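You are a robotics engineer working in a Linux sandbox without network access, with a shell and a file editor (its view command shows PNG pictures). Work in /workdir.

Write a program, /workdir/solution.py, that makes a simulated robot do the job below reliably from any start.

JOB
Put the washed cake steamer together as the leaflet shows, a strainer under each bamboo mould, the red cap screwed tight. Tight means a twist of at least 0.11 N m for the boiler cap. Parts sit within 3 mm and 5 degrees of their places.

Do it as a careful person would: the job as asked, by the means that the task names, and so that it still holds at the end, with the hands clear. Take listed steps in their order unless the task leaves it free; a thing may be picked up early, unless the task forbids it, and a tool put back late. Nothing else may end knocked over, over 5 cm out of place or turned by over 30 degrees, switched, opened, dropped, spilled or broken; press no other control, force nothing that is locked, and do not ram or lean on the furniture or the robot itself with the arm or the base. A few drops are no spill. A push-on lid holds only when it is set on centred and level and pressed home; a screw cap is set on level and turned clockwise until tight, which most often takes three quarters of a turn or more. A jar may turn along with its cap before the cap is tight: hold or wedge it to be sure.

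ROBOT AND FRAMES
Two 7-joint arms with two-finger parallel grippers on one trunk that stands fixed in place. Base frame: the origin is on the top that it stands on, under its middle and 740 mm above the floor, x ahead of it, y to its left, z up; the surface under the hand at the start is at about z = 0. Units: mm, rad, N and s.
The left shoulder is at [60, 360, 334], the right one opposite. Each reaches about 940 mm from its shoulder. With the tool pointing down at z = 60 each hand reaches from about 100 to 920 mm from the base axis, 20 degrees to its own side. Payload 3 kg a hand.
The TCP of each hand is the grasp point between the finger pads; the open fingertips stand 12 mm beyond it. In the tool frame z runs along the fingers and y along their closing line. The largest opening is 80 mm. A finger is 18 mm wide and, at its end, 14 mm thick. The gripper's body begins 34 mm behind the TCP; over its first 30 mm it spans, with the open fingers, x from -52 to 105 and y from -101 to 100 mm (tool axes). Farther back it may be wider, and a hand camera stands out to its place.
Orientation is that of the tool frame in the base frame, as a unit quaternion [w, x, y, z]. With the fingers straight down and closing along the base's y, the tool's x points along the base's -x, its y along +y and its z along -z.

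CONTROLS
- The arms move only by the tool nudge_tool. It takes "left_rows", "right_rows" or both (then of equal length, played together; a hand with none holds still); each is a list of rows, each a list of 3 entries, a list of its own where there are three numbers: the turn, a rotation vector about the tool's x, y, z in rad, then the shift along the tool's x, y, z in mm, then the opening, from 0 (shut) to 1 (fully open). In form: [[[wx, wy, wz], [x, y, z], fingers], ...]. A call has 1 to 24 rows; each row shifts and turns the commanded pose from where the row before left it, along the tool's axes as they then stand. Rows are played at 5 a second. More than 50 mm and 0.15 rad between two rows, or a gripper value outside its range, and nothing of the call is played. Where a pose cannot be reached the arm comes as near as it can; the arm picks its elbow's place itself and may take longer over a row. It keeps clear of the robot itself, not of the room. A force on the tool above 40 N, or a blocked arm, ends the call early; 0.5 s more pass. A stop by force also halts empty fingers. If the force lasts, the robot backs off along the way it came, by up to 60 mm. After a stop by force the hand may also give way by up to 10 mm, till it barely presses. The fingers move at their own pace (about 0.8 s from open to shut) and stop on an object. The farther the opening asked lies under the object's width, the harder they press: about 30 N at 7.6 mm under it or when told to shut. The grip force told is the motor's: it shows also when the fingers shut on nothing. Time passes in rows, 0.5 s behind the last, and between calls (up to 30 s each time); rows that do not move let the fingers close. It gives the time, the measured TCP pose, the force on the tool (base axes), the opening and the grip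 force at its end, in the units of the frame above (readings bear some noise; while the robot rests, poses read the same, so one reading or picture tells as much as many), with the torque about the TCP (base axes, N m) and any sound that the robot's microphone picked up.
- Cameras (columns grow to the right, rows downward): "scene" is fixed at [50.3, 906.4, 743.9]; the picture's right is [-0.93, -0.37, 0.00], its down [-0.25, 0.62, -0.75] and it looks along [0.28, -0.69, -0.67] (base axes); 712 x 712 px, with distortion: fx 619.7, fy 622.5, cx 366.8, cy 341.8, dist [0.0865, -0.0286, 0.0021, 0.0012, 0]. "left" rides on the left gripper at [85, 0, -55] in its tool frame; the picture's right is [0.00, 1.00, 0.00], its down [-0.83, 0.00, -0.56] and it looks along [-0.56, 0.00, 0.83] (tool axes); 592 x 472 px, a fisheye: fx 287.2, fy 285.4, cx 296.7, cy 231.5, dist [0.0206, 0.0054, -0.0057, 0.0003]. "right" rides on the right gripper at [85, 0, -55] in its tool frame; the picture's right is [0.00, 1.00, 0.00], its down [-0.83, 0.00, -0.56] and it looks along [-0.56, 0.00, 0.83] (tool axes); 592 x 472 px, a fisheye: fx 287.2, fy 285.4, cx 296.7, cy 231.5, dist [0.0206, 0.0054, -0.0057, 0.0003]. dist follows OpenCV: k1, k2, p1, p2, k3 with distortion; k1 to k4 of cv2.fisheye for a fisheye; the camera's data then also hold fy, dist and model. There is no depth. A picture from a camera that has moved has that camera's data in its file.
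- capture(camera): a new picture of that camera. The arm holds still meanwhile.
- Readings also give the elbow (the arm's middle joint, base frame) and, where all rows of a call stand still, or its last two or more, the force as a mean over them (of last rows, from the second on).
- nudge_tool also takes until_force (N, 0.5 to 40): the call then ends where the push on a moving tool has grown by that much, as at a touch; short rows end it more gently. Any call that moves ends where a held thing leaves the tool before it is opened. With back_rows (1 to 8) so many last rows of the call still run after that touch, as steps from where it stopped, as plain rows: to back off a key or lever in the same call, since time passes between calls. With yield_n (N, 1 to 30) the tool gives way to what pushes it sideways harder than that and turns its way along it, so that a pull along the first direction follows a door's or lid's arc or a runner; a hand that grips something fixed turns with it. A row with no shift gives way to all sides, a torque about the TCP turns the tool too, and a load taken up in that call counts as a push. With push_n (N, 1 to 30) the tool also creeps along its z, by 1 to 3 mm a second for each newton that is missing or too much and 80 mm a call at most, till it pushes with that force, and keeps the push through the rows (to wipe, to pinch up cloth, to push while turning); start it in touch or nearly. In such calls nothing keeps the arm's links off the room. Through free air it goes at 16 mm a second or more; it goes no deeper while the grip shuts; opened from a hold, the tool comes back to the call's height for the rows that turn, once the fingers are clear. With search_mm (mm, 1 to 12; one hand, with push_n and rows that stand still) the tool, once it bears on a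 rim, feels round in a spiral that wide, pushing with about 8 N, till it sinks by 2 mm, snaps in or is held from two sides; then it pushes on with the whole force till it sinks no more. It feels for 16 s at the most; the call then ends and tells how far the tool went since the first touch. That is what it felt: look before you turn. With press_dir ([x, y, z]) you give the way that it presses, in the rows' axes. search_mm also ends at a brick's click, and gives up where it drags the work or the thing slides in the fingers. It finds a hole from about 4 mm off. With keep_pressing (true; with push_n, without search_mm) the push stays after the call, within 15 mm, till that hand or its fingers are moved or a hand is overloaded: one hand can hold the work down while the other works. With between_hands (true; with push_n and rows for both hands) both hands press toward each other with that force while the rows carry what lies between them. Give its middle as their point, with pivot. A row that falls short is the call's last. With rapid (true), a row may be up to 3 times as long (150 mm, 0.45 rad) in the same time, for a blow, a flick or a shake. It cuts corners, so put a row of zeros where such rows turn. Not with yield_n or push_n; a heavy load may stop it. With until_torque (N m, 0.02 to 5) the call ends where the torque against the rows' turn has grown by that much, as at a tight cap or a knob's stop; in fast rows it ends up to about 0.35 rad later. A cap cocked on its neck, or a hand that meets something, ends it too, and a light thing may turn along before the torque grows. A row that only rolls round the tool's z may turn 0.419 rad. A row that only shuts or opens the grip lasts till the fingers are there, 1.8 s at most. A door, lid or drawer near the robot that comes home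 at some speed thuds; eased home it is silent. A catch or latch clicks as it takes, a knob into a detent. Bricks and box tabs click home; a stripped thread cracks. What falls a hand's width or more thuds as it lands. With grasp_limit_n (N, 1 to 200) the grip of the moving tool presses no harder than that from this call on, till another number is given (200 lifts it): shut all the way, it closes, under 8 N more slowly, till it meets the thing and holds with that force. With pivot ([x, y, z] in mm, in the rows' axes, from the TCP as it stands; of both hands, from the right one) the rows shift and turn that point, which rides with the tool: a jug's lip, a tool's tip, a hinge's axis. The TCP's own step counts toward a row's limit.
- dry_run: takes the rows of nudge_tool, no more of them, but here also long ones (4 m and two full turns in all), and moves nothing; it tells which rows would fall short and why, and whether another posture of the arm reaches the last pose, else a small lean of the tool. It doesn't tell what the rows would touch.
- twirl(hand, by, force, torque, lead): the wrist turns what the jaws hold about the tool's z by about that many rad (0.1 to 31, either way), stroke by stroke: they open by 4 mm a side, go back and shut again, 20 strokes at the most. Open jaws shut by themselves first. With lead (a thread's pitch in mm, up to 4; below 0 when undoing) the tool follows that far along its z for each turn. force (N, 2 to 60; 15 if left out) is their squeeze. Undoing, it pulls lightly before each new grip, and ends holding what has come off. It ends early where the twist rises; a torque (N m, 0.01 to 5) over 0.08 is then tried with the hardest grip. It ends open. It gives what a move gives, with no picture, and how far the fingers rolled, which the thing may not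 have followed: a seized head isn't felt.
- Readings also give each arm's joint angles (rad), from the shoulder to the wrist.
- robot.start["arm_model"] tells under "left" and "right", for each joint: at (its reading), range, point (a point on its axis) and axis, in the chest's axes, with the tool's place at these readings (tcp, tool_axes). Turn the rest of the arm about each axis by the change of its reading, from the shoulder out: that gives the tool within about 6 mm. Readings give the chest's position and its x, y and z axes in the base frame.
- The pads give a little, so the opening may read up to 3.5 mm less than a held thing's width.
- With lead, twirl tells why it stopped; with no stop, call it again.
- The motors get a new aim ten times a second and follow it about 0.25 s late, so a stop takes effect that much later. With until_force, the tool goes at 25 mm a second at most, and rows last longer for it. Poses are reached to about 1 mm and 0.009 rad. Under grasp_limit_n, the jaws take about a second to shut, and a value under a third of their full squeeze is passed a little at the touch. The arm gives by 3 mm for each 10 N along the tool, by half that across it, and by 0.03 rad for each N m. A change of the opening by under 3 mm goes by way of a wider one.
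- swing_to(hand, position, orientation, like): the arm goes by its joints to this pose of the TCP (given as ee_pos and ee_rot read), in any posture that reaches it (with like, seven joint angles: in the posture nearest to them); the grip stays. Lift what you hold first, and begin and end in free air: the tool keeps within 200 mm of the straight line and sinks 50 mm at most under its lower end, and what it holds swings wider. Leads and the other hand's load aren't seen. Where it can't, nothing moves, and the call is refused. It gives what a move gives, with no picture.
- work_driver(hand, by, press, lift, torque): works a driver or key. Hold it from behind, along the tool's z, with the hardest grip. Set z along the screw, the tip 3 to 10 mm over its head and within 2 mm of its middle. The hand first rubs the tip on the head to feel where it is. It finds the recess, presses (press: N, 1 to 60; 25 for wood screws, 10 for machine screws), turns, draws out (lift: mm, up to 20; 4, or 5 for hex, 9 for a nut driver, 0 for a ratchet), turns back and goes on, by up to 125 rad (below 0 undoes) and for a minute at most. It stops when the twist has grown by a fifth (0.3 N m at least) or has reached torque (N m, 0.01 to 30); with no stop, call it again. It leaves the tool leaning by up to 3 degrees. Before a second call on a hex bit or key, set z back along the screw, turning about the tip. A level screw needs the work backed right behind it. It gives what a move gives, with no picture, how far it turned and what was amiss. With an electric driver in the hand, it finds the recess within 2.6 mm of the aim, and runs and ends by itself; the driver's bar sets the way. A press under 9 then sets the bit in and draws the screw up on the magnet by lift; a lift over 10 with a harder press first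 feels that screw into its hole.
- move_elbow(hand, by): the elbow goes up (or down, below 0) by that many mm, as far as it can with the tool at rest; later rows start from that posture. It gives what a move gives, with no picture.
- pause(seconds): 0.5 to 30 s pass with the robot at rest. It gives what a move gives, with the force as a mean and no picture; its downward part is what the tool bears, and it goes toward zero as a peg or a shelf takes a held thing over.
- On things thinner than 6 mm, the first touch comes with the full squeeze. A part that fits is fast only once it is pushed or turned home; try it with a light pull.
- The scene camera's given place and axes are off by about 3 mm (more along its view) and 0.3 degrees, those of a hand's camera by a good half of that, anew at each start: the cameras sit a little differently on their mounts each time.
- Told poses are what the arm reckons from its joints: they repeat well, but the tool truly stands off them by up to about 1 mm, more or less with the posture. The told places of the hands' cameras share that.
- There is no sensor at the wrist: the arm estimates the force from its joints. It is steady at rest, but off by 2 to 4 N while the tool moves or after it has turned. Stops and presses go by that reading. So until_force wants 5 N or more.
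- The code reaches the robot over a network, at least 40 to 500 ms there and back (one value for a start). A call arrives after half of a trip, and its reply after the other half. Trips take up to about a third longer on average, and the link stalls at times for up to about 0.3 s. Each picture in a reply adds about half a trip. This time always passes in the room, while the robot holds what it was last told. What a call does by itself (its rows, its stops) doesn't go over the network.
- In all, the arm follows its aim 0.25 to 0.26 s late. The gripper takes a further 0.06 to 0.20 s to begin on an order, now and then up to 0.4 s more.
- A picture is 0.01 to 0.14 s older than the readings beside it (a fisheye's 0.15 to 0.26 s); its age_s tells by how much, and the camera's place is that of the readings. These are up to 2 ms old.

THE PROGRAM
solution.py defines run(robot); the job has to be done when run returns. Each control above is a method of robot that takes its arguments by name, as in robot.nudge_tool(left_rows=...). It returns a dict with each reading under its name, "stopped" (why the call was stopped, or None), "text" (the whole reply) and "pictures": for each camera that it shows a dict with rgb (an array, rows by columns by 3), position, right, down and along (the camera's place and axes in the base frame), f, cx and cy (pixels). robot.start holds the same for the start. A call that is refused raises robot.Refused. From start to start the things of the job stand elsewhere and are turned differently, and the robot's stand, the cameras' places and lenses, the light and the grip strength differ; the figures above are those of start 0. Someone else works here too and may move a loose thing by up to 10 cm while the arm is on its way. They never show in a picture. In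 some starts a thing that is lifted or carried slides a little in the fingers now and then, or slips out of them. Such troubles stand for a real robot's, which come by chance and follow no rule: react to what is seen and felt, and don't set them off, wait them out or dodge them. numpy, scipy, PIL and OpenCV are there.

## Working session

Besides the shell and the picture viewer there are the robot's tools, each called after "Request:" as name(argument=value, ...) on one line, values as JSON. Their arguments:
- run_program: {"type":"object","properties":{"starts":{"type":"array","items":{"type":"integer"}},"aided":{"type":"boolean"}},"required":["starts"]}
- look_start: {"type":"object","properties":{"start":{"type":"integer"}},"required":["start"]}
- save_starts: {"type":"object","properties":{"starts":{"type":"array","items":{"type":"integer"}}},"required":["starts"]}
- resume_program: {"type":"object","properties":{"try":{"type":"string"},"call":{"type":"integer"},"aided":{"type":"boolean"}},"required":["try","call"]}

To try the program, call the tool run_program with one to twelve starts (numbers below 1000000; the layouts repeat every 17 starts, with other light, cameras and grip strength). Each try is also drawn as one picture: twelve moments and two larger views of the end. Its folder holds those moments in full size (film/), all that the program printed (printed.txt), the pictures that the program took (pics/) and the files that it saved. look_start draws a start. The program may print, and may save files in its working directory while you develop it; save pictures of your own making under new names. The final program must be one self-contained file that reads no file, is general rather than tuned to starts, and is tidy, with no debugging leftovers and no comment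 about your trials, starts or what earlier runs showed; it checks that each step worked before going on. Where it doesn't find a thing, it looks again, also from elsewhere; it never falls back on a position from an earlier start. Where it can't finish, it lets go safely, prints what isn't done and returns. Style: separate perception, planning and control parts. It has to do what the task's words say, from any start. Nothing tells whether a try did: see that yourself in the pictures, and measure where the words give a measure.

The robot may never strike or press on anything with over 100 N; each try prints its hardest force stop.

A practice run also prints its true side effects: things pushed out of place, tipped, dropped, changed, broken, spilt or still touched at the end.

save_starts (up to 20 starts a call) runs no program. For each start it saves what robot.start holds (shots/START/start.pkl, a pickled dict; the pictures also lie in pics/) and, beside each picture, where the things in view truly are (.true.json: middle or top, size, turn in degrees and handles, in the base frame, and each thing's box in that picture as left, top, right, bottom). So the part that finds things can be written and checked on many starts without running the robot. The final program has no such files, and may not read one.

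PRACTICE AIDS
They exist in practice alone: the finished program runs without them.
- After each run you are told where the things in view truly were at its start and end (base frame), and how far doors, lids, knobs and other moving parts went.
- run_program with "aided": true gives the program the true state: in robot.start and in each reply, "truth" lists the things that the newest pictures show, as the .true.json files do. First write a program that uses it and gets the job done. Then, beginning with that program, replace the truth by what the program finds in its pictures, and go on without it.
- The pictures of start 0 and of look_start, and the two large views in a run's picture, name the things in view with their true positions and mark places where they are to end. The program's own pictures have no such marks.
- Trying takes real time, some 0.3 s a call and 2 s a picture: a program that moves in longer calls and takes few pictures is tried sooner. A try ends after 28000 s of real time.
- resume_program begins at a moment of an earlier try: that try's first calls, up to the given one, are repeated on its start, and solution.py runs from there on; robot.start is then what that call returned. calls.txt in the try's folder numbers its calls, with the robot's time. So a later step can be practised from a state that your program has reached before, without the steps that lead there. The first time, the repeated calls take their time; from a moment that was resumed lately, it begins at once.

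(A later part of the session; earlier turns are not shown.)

```bash
cd /workdir && for r in 33 26 22; do echo "=== $r"; grep -n "TROUBLE\|MOVED\|BOILER\|touch at\|felt in\|REFUSED\|^twirl\|fall short\|out of reach" runs/012_start$r/printed.txt | cut -c1-200 | head -60; grep "in hand off" runs/012_start$r/printed.txt | python3 -c "
import sys,re
for l in sys.stdin:
    v=[float(x) for x in re.findall(r'-?\d+\.?\d*',l)]
    if max(map(abs,v[:3]))>1.7 or v[3]>1: print(l.rstrip())"; done
```

```text
=== 33
53:touch at -0.09837709721933408
93:touch at -0.500533542824499
110:twirl 6.004 False [ 334.5 -274.5  122.4] [-0.64  0.81 -0.64 -1.6   0.57  2.21  1.51]
112:twirl 6.004 False [ 334.8 -275.2  120.2] [-0.65  0.81 -0.62 -1.6   0.57  2.22  1.23]
114:twirl 6.004 False [ 333.7 -275.2  118.5] [-0.67  0.8  -0.6  -1.61  0.55  2.24  0.96]
116:twirl 1.03 True [ 333.6 -275.   118.2] [-0.66  0.8  -0.61 -1.61  0.55  2.24  1.  ]
118:twirl 0.017 True [ 333.9 -275.   118.1] [-0.66  0.8  -0.61 -1.6   0.55  2.24  1.01]
164:TROUBLE the hand does not get to the nozzle plate
206:touch at 0.9999999999999716
241:touch at 0.7003217641743049
280:touch at 3.0698995090006065e-05
317:touch at -0.0002573019663429932
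357:touch at 0.3978561300382779
394:touch at 0.09924312835515536
432:touch at 0.20048288204695552
467:touch at -0.09987688808359962
506:touch at 0.0007560497324163862
    in hand off by [ 1.69  0.16 -0.37] tilt 2
    in hand off by [ 0.72 -0.18 -0.96] tilt 2
=== 26
53:touch at 0.19963788654511916
67:twirl 6.004 False [ 334.9 -175.   123.1] [-0.51  0.55 -0.61 -2.    0.46  2.41  0.81]
69:twirl 6.004 False [ 334.4 -175.   121. ] [-0.52  0.55 -0.6  -2.01  0.46  2.42  0.53]
71:twirl 6.004 False [ 333.9 -175.   118.3] [-0.55  0.55 -0.57 -2.01  0.44  2.43  0.27]
73:twirl 0.716 True [ 333.6 -175.5  117.7] [-0.56  0.54 -0.56 -2.01  0.44  2.43  0.22]
75:twirl 0.0 True [ 333.3 -175.7  117.4] [-0.56  0.55 -0.56 -2.01  0.44  2.43  0.21]
77:    BOILER now [334.0, -75.0, 57.0] -90.0
118:touch at 0.5999985954832567
155:touch at -0.09860316601836416
193:touch at -0.20015157292624508
233:touch at 0.000715633573776131
269:touch at 0.001176815976521084
305:touch at -0.09823789751318657
348:touch at -0.00023419629960130806
383:touch at 0.20023122978027175
404:TROUBLE the mould has left the fingers
410:    MOVED mould [ 210. -279.    4.] -> [273.0, -316.0, 27.0] 90
438:TROUBLE the fingers shut to 0 mm, which is no mould
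471:TROUBLE the hand met something on its way down to the mould
505:TROUBLE the fingers shut to 0 mm, which is no mould
539:TROUBLE the fingers shut to 0 mm, which is no mould
576:    raise Trouble(f"the {self.side} arm fell short: {self.stopped or 'out of reach'}")
577:<run_path>.Trouble: the left arm fell short: out of reach
    in hand off by [0.59 1.77 0.19] tilt 0
=== 22
24:    MOVED cap [ 309. -319.    4.] -> [244.0, -384.0, 13.0] 0
54:touch at 4.0005640827212545
58:felt in to [-0.71  1.01  0.3 ]
72:twirl 6.004 False [334.8 -74.3 122.3] [-0.52  0.29 -0.46 -2.35  0.25  2.59  1.67]
74:twirl 6.004 False [333.8 -75.  119.5] [-0.35  0.33 -0.63 -2.34  0.37  2.59  1.31]
76:twirl 6.004 False [334.2 -74.6 116.5] [-0.31  0.35 -0.66 -2.35  0.41  2.6   1.01]
78:twirl 0.838 True [333.2 -75.  116.3] [-0.32  0.35 -0.65 -2.35  0.39  2.6   0.86]
80:twirl 0.035 True [333.5 -75.1 116.4] [-0.28  0.36 -0.69 -2.34  0.43  2.58  1.06]
82:    BOILER now [334.0, 24.0, 57.0] -91.0
118:touch at 0.19999920724677622
155:touch at 0.10021029799138148
189:touch at -0.20002962177531458
237:touch at -0.3011032227668835
274:touch at -0.09983294920778008
314:touch at 0.10126509140812345
348:touch at -0.09796923020341808
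387:touch at -0.5011003241225751
425:touch at 0.40149413920386223
```

View /workdir/runs/012_start26/film.png

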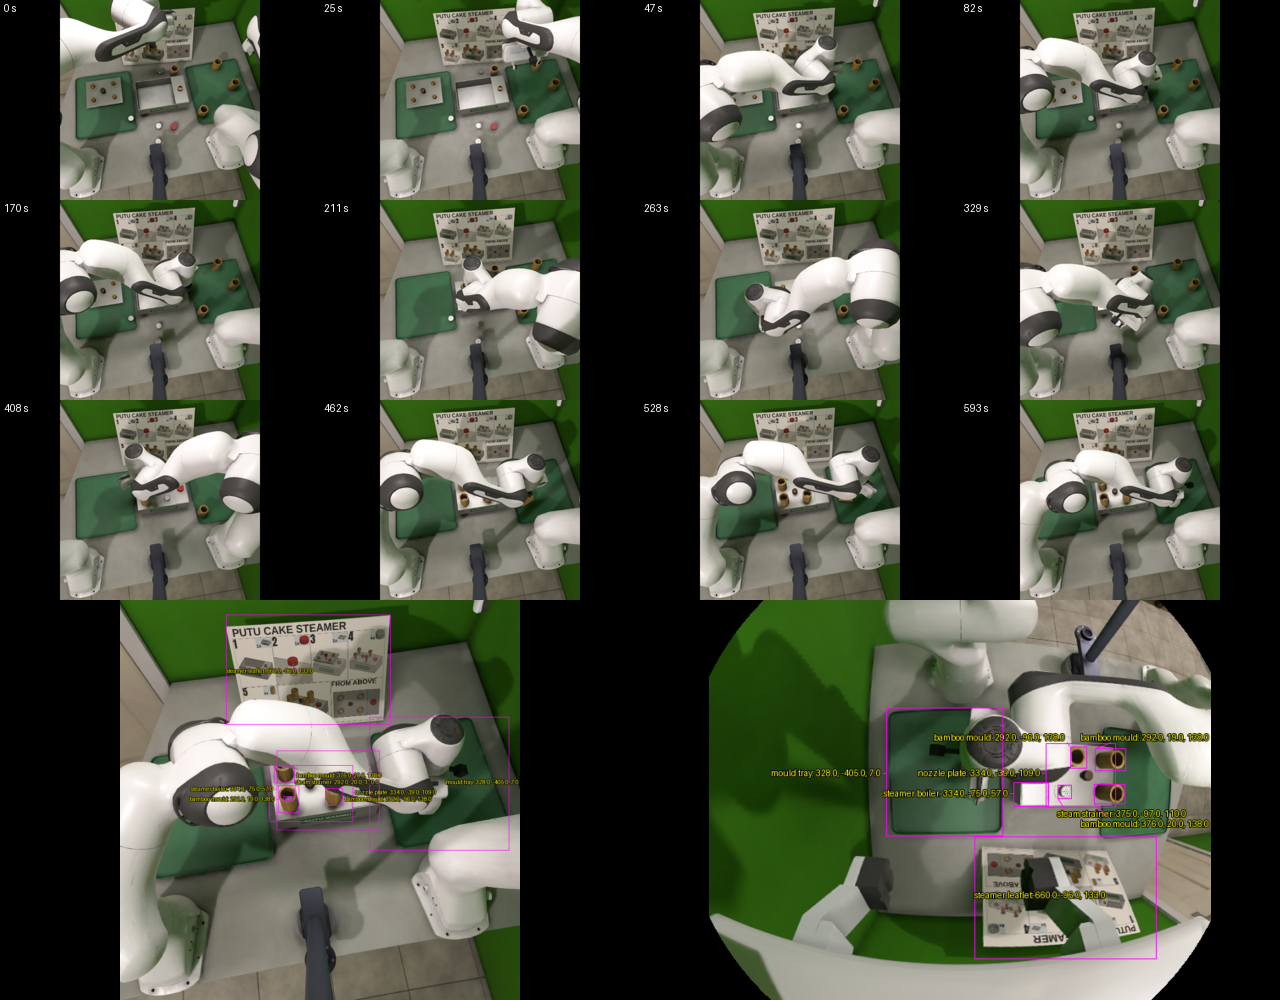

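```bash
cd /workdir && ls -la . src dev runs && wc -l src/* dev/* && cat src/00_head.py src/05_things.py src/10_view.py
```

```text
.:
total 200
drwxr-xr-x 10 agent agent  4096 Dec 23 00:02 .
drwxr-xr-x 22 root  root   4096 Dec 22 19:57 ..
-rw-r--r--  1 agent agent   487 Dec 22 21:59 build.py
drwxr-xr-x  2 agent agent  4096 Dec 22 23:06 dev
-rw-r--r--  1 agent agent  1378 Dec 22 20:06 explore_base.py
-rw-r--r--  1 agent agent  4403 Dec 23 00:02 fake.py
-rw-r--r--  1 agent agent  2525 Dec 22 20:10 geo.py
-rw-r--r--  1 agent agent  1074 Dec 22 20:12 kin0.py
-rw-r--r--  1 agent agent   939 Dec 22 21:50 layouts.py
-rw-r--r--  1 agent agent  1140 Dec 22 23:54 logs.py
-rw-r--r--  1 agent agent  1409 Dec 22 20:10 m1.py
-rw-r--r--  1 agent agent  1073 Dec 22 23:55 m10.py
-rw-r--r--  1 agent agent   896 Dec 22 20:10 m2.py
-rw-r--r--  1 agent agent  1346 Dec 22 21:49 m3.py
-rw-r--r--  1 agent agent   543 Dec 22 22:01 m4.py
-rw-r--r--  1 agent agent  1040 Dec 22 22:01 m5.py
-rw-r--r--  1 agent agent   756 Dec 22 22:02 m6.py
-rw-r--r--  1 agent agent  1553 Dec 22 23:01 m7.py
-rw-r--r--  1 agent agent  1299 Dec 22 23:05 m8.py
-rw-r--r--  1 agent agent  1261 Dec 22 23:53 m9.py
drwxr-xr-x  2 agent agent  4096 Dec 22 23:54 my
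drwxr-xr-x  2 agent agent  4096 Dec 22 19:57 pics
drwxr-xr-x  2 agent agent  4096 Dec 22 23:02 probes
drwxr-xr-x 15 agent agent  4096 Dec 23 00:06 runs
-rw-r--r--  1 agent agent   706 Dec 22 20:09 sheet.py
drwxr-xr-x 19 agent agent  4096 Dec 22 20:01 shots
-rw-r--r--  1 agent agent 62414 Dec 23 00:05 solution.py
drwxr-xr-x  2 agent agent  4096 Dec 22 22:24 src
drwxr-xr-x  3 agent agent  4096 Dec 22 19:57 start0
-rw-r--r--  1 agent agent   948 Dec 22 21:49 t_arm.py
-rw-r--r--  1 agent agent  2566 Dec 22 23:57 t_feas.py
-rw-r--r--  1 agent agent   678 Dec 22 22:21 t_way.py
-rw-r--r--  1 agent agent  1009 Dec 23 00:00 t_why.py
-rw-r--r--  1 agent agent   852 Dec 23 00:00 t_why2.py

dev:
total 24
drwxr-xr-x  2 agent agent 4096 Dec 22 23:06 .
drwxr-xr-x 10 agent agent 4096 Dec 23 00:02 ..
-rw-r--r--  1 agent agent 4060 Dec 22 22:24 aided.py
-rw-r--r--  1 agent agent 2410 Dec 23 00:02 log.py
-rw-r--r--  1 agent agent 2855 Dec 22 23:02 probe1.py
-rw-r--r--  1 agent agent 2863 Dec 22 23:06 probe2.py

runs:
total 60
drwxr-xr-x 15 agent agent 4096 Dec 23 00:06 .
drwxr-xr-x 10 agent agent 4096 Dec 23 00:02 ..
drwxr-xr-x  3 agent agent 4096 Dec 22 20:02 002_start4
drwxr-xr-x  4 agent agent 4096 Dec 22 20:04 003_start4
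drwxr-xr-x  4 agent agent 4096 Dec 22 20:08 004_start4
drwxr-xr-x  4 agent agent 4096 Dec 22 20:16 005_start4
drwxr-xr-x  4 agent agent 4096 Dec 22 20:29 006_start4
drwxr-xr-x  4 agent agent 4096 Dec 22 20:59 007_start4
drwxr-xr-x  3 agent agent 4096 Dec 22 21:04 008_start4
drwxr-xr-x  4 agent agent 4096 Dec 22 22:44 009_start4
drwxr-xr-x  4 agent agent 4096 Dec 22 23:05 010_start4
drwxr-xr-x  4 agent agent 4096 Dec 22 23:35 011_start4
drwxr-xr-x  4 agent agent 4096 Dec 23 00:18 012_start22
drwxr-xr-x  4 agent agent 4096 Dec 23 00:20 012_start26
drwxr-xr-x  4 agent agent 4096 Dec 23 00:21 012_start33

src:
total 72
drwxr-xr-x  2 agent agent  4096 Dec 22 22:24 .
drwxr-xr-x 10 agent agent  4096 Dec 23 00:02 ..
-rw-r--r--  1 agent agent  2935 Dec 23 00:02 00_head.py
-rw-r--r--  1 agent agent  2113 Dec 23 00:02 05_things.py
-rw-r--r--  1 agent agent   893 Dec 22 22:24 10_view.py
-rw-r--r--  1 agent agent  7578 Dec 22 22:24 20_arm.py
-rw-r--r--  1 agent agent 26149 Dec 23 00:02 25_plan.py
-rw-r--r--  1 agent agent 16276 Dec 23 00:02 30_control.py
   96 src/00_head.py
   55 src/05_things.py
   18 src/10_view.py
  135 src/20_arm.py
  484 src/25_plan.py
  365 src/30_control.py
   61 dev/aided.py
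   41 dev/log.py
   50 dev/probe1.py
   45 dev/probe2.py
 1350 total
"""Assembles the putu cake steamer: cap, nozzle plate, four strainers, four bamboo moulds.

Units are mm, rad and N, in the robot's base frame. The file has four parts: geometry,
perception (what stands where), planning (postures and paths that touch nothing) and
control (moving, gripping, checking).
"""
import itertools
from dataclasses import dataclass, field, replace

import cv2
import numpy as np
from scipy import ndimage
from scipy.sparse.csgraph import dijkstra
from scipy.spatial.distance import cdist
from scipy.spatial.transform import Rotation

# ======================================================================================
# Geometry
# ======================================================================================

UP = np.array([0.0, 0.0, 1.0])
OTHER = {"left": "right", "right": "left"}


def wrap(angle, period=2 * np.pi):
    return (angle + period / 2) % period - period / 2


def unit(vector):
    return vector / (np.linalg.norm(vector, axis=-1, keepdims=True) + 1e-12)


def turn(rotation_vector):
    return Rotation.from_rotvec(rotation_vector).as_matrix()


def turn_z(angle):
    return turn(angle * UP)


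def aligned(axis):
    """The least turn that takes z to the given direction."""
    across = np.cross(UP, unit(axis))
    return turn(unit(across) * np.arctan2(np.linalg.norm(across), unit(axis)[2]))


def pose(position=(0, 0, 0), rotation=np.eye(3)):
    T = np.eye(4)
    T[:3, :3], T[:3, 3] = rotation, position
    return T


def invert(T):
    inverse = np.zeros_like(T)
    inverse[..., :3, :3] = np.swapaxes(T[..., :3, :3], -1, -2)
    inverse[..., :3, 3] = -np.einsum("...ji,...j->...i", T[..., :3, :3], T[..., :3, 3])
    inverse[..., 3, 3] = 1
    return inverse


def carry(T, points):
    """Points given in the frame T (or in each of many frames), in T's parent frame."""
    return np.asarray(points, float) @ np.swapaxes(T[..., :3, :3], -1, -2) + T[..., None, :3, 3]


def shifted(T, offset):
    moved = np.array(T)
    moved[..., :3, 3] += offset
    return moved


def heading(T):
    return np.arctan2(T[1, 0], T[0, 0])


def lean(T):
    """Angle between the frame's z and the vertical."""
    return np.arccos(np.clip(T[2, 2], -1, 1))


def downward(yaw, pitch=0.0):
    """Tool orientation with the fingers down and closing level; a positive pitch raises the camera."""
    return turn_z(yaw) @ np.diag([-1.0, 1.0, -1.0]) @ turn([0, pitch, 0])


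def between(start, end, count):
    """Poses along the straight way from start to end, without the start."""
    spin = Rotation.from_matrix(start[:3, :3].T @ end[:3, :3]).as_rotvec()
    return [pose(start[:3, 3] + s * (end[:3, 3] - start[:3, 3]), start[:3, :3] @ turn(s * spin))
            for s in np.arange(1, count + 1) / count]


def separation(a, b):
    """Distance and angle between two poses."""
    return np.linalg.norm(a[:3, 3] - b[:3, 3]), Rotation.from_matrix(a[:3, :3].T @ b[:3, :3]).magnitude()


# ======================================================================================
# The things of the job. Each frame has its origin in the middle of the thing's foot.
# ======================================================================================

@dataclass(frozen=True)
class Kind:
    name: str
    radius: float     # where the fingers take it
    height: float
    grip: float       # height of the TCP over its foot
    overlap: float    # how far it goes down over what holds it


CAP = Kind("cap", 18.5, 18.0, 16.0, 5.0)
PLATE = Kind("nozzle plate", 14.0, 44.0, 35.0, 10.0)
STRAINER = Kind("strainer", 16.0, 19.0, 17.0, 15.0)
MOULD = Kind("mould", 22.5, 75.0, 60.0, 19.0)

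BOILER_HALF, BOILER_RIM = np.array([135.0, 80.0]), 96.0     # x points from the middle to the neck
DECK_EDGE = 63.0
NECK, NECK_RADIUS, NECK_BORE = np.array([100.0, 0.0, 113.0]), 13.5, 10.0
CAP_SEAT = np.array([100.0, 0.0, 109.0])
THREAD_PITCH = 2.5
PLATE_SEAT = np.array([-35.0, 0.0, 86.5])
PLATE_HALF, PLATE_FACE = np.array([100.0, 81.0]), 11.0
NOZZLES = np.array([(x, y, 26.0) for x in (-58, 58) for y in (-42, 42)])
NOZZLE_RADIUS, NOZZLE_FOOT = 11.3, 13.0
TRAY_HALF, TRAY_FLOOR, TRAY_RIM = np.array([180.0, 160.0]), 4.0, 14.0
LEAFLET_HALF_WIDTH, LEAFLET_LENGTH, LEAFLET_LEAN = 210.0, 305.0, np.radians(30)   # origin under its front edge


@dataclass(eq=False)
class Thing:
    kind: Kind
    pose: np.ndarray
    fitted: bool = False


@dataclass
class Scene:
    boiler: np.ndarray = None
    leaflet: np.ndarray = None
    trays: list = field(default_factory=list)
    walls: list = field(default_factory=list)      # frames on the wall's foot, x into the wall
    things: list = field(default_factory=list)
    fixed_camera: np.ndarray = None

    def loose(self, kind):
        return [thing for thing in self.things if thing.kind is kind and not thing.fitted]

    def ground(self, point):
        """Height of the table or the tray under a point."""
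        on_tray = any((np.abs(carry(invert(tray), point)[0, :2]) < TRAY_HALF).all() for tray in self.trays)
        return TRAY_FLOOR if on_tray else 0.0


# ======================================================================================
# Perception: pictures
# ======================================================================================

class View:
    """A picture with its camera model. A hand camera's view also knows where its tool stood."""

    def __init__(self, picture, side=None, width=None):
        self.rgb, self.side, self.width = picture["rgb"], side, width
        self.position = np.array(picture["position"], float)
        u, _, v = np.linalg.svd(np.array([picture["right"], picture["down"], picture["along"]], float))
        self.axes = u @ v
        self.focal = np.array([picture["f"], picture.get("fy", picture["f"])], float)
        self.middle = np.array([picture["cx"], picture["cy"]], float)
        self.dist = np.array(picture["dist"], float)
        self.fisheye = picture["model"] == "fisheye"
```

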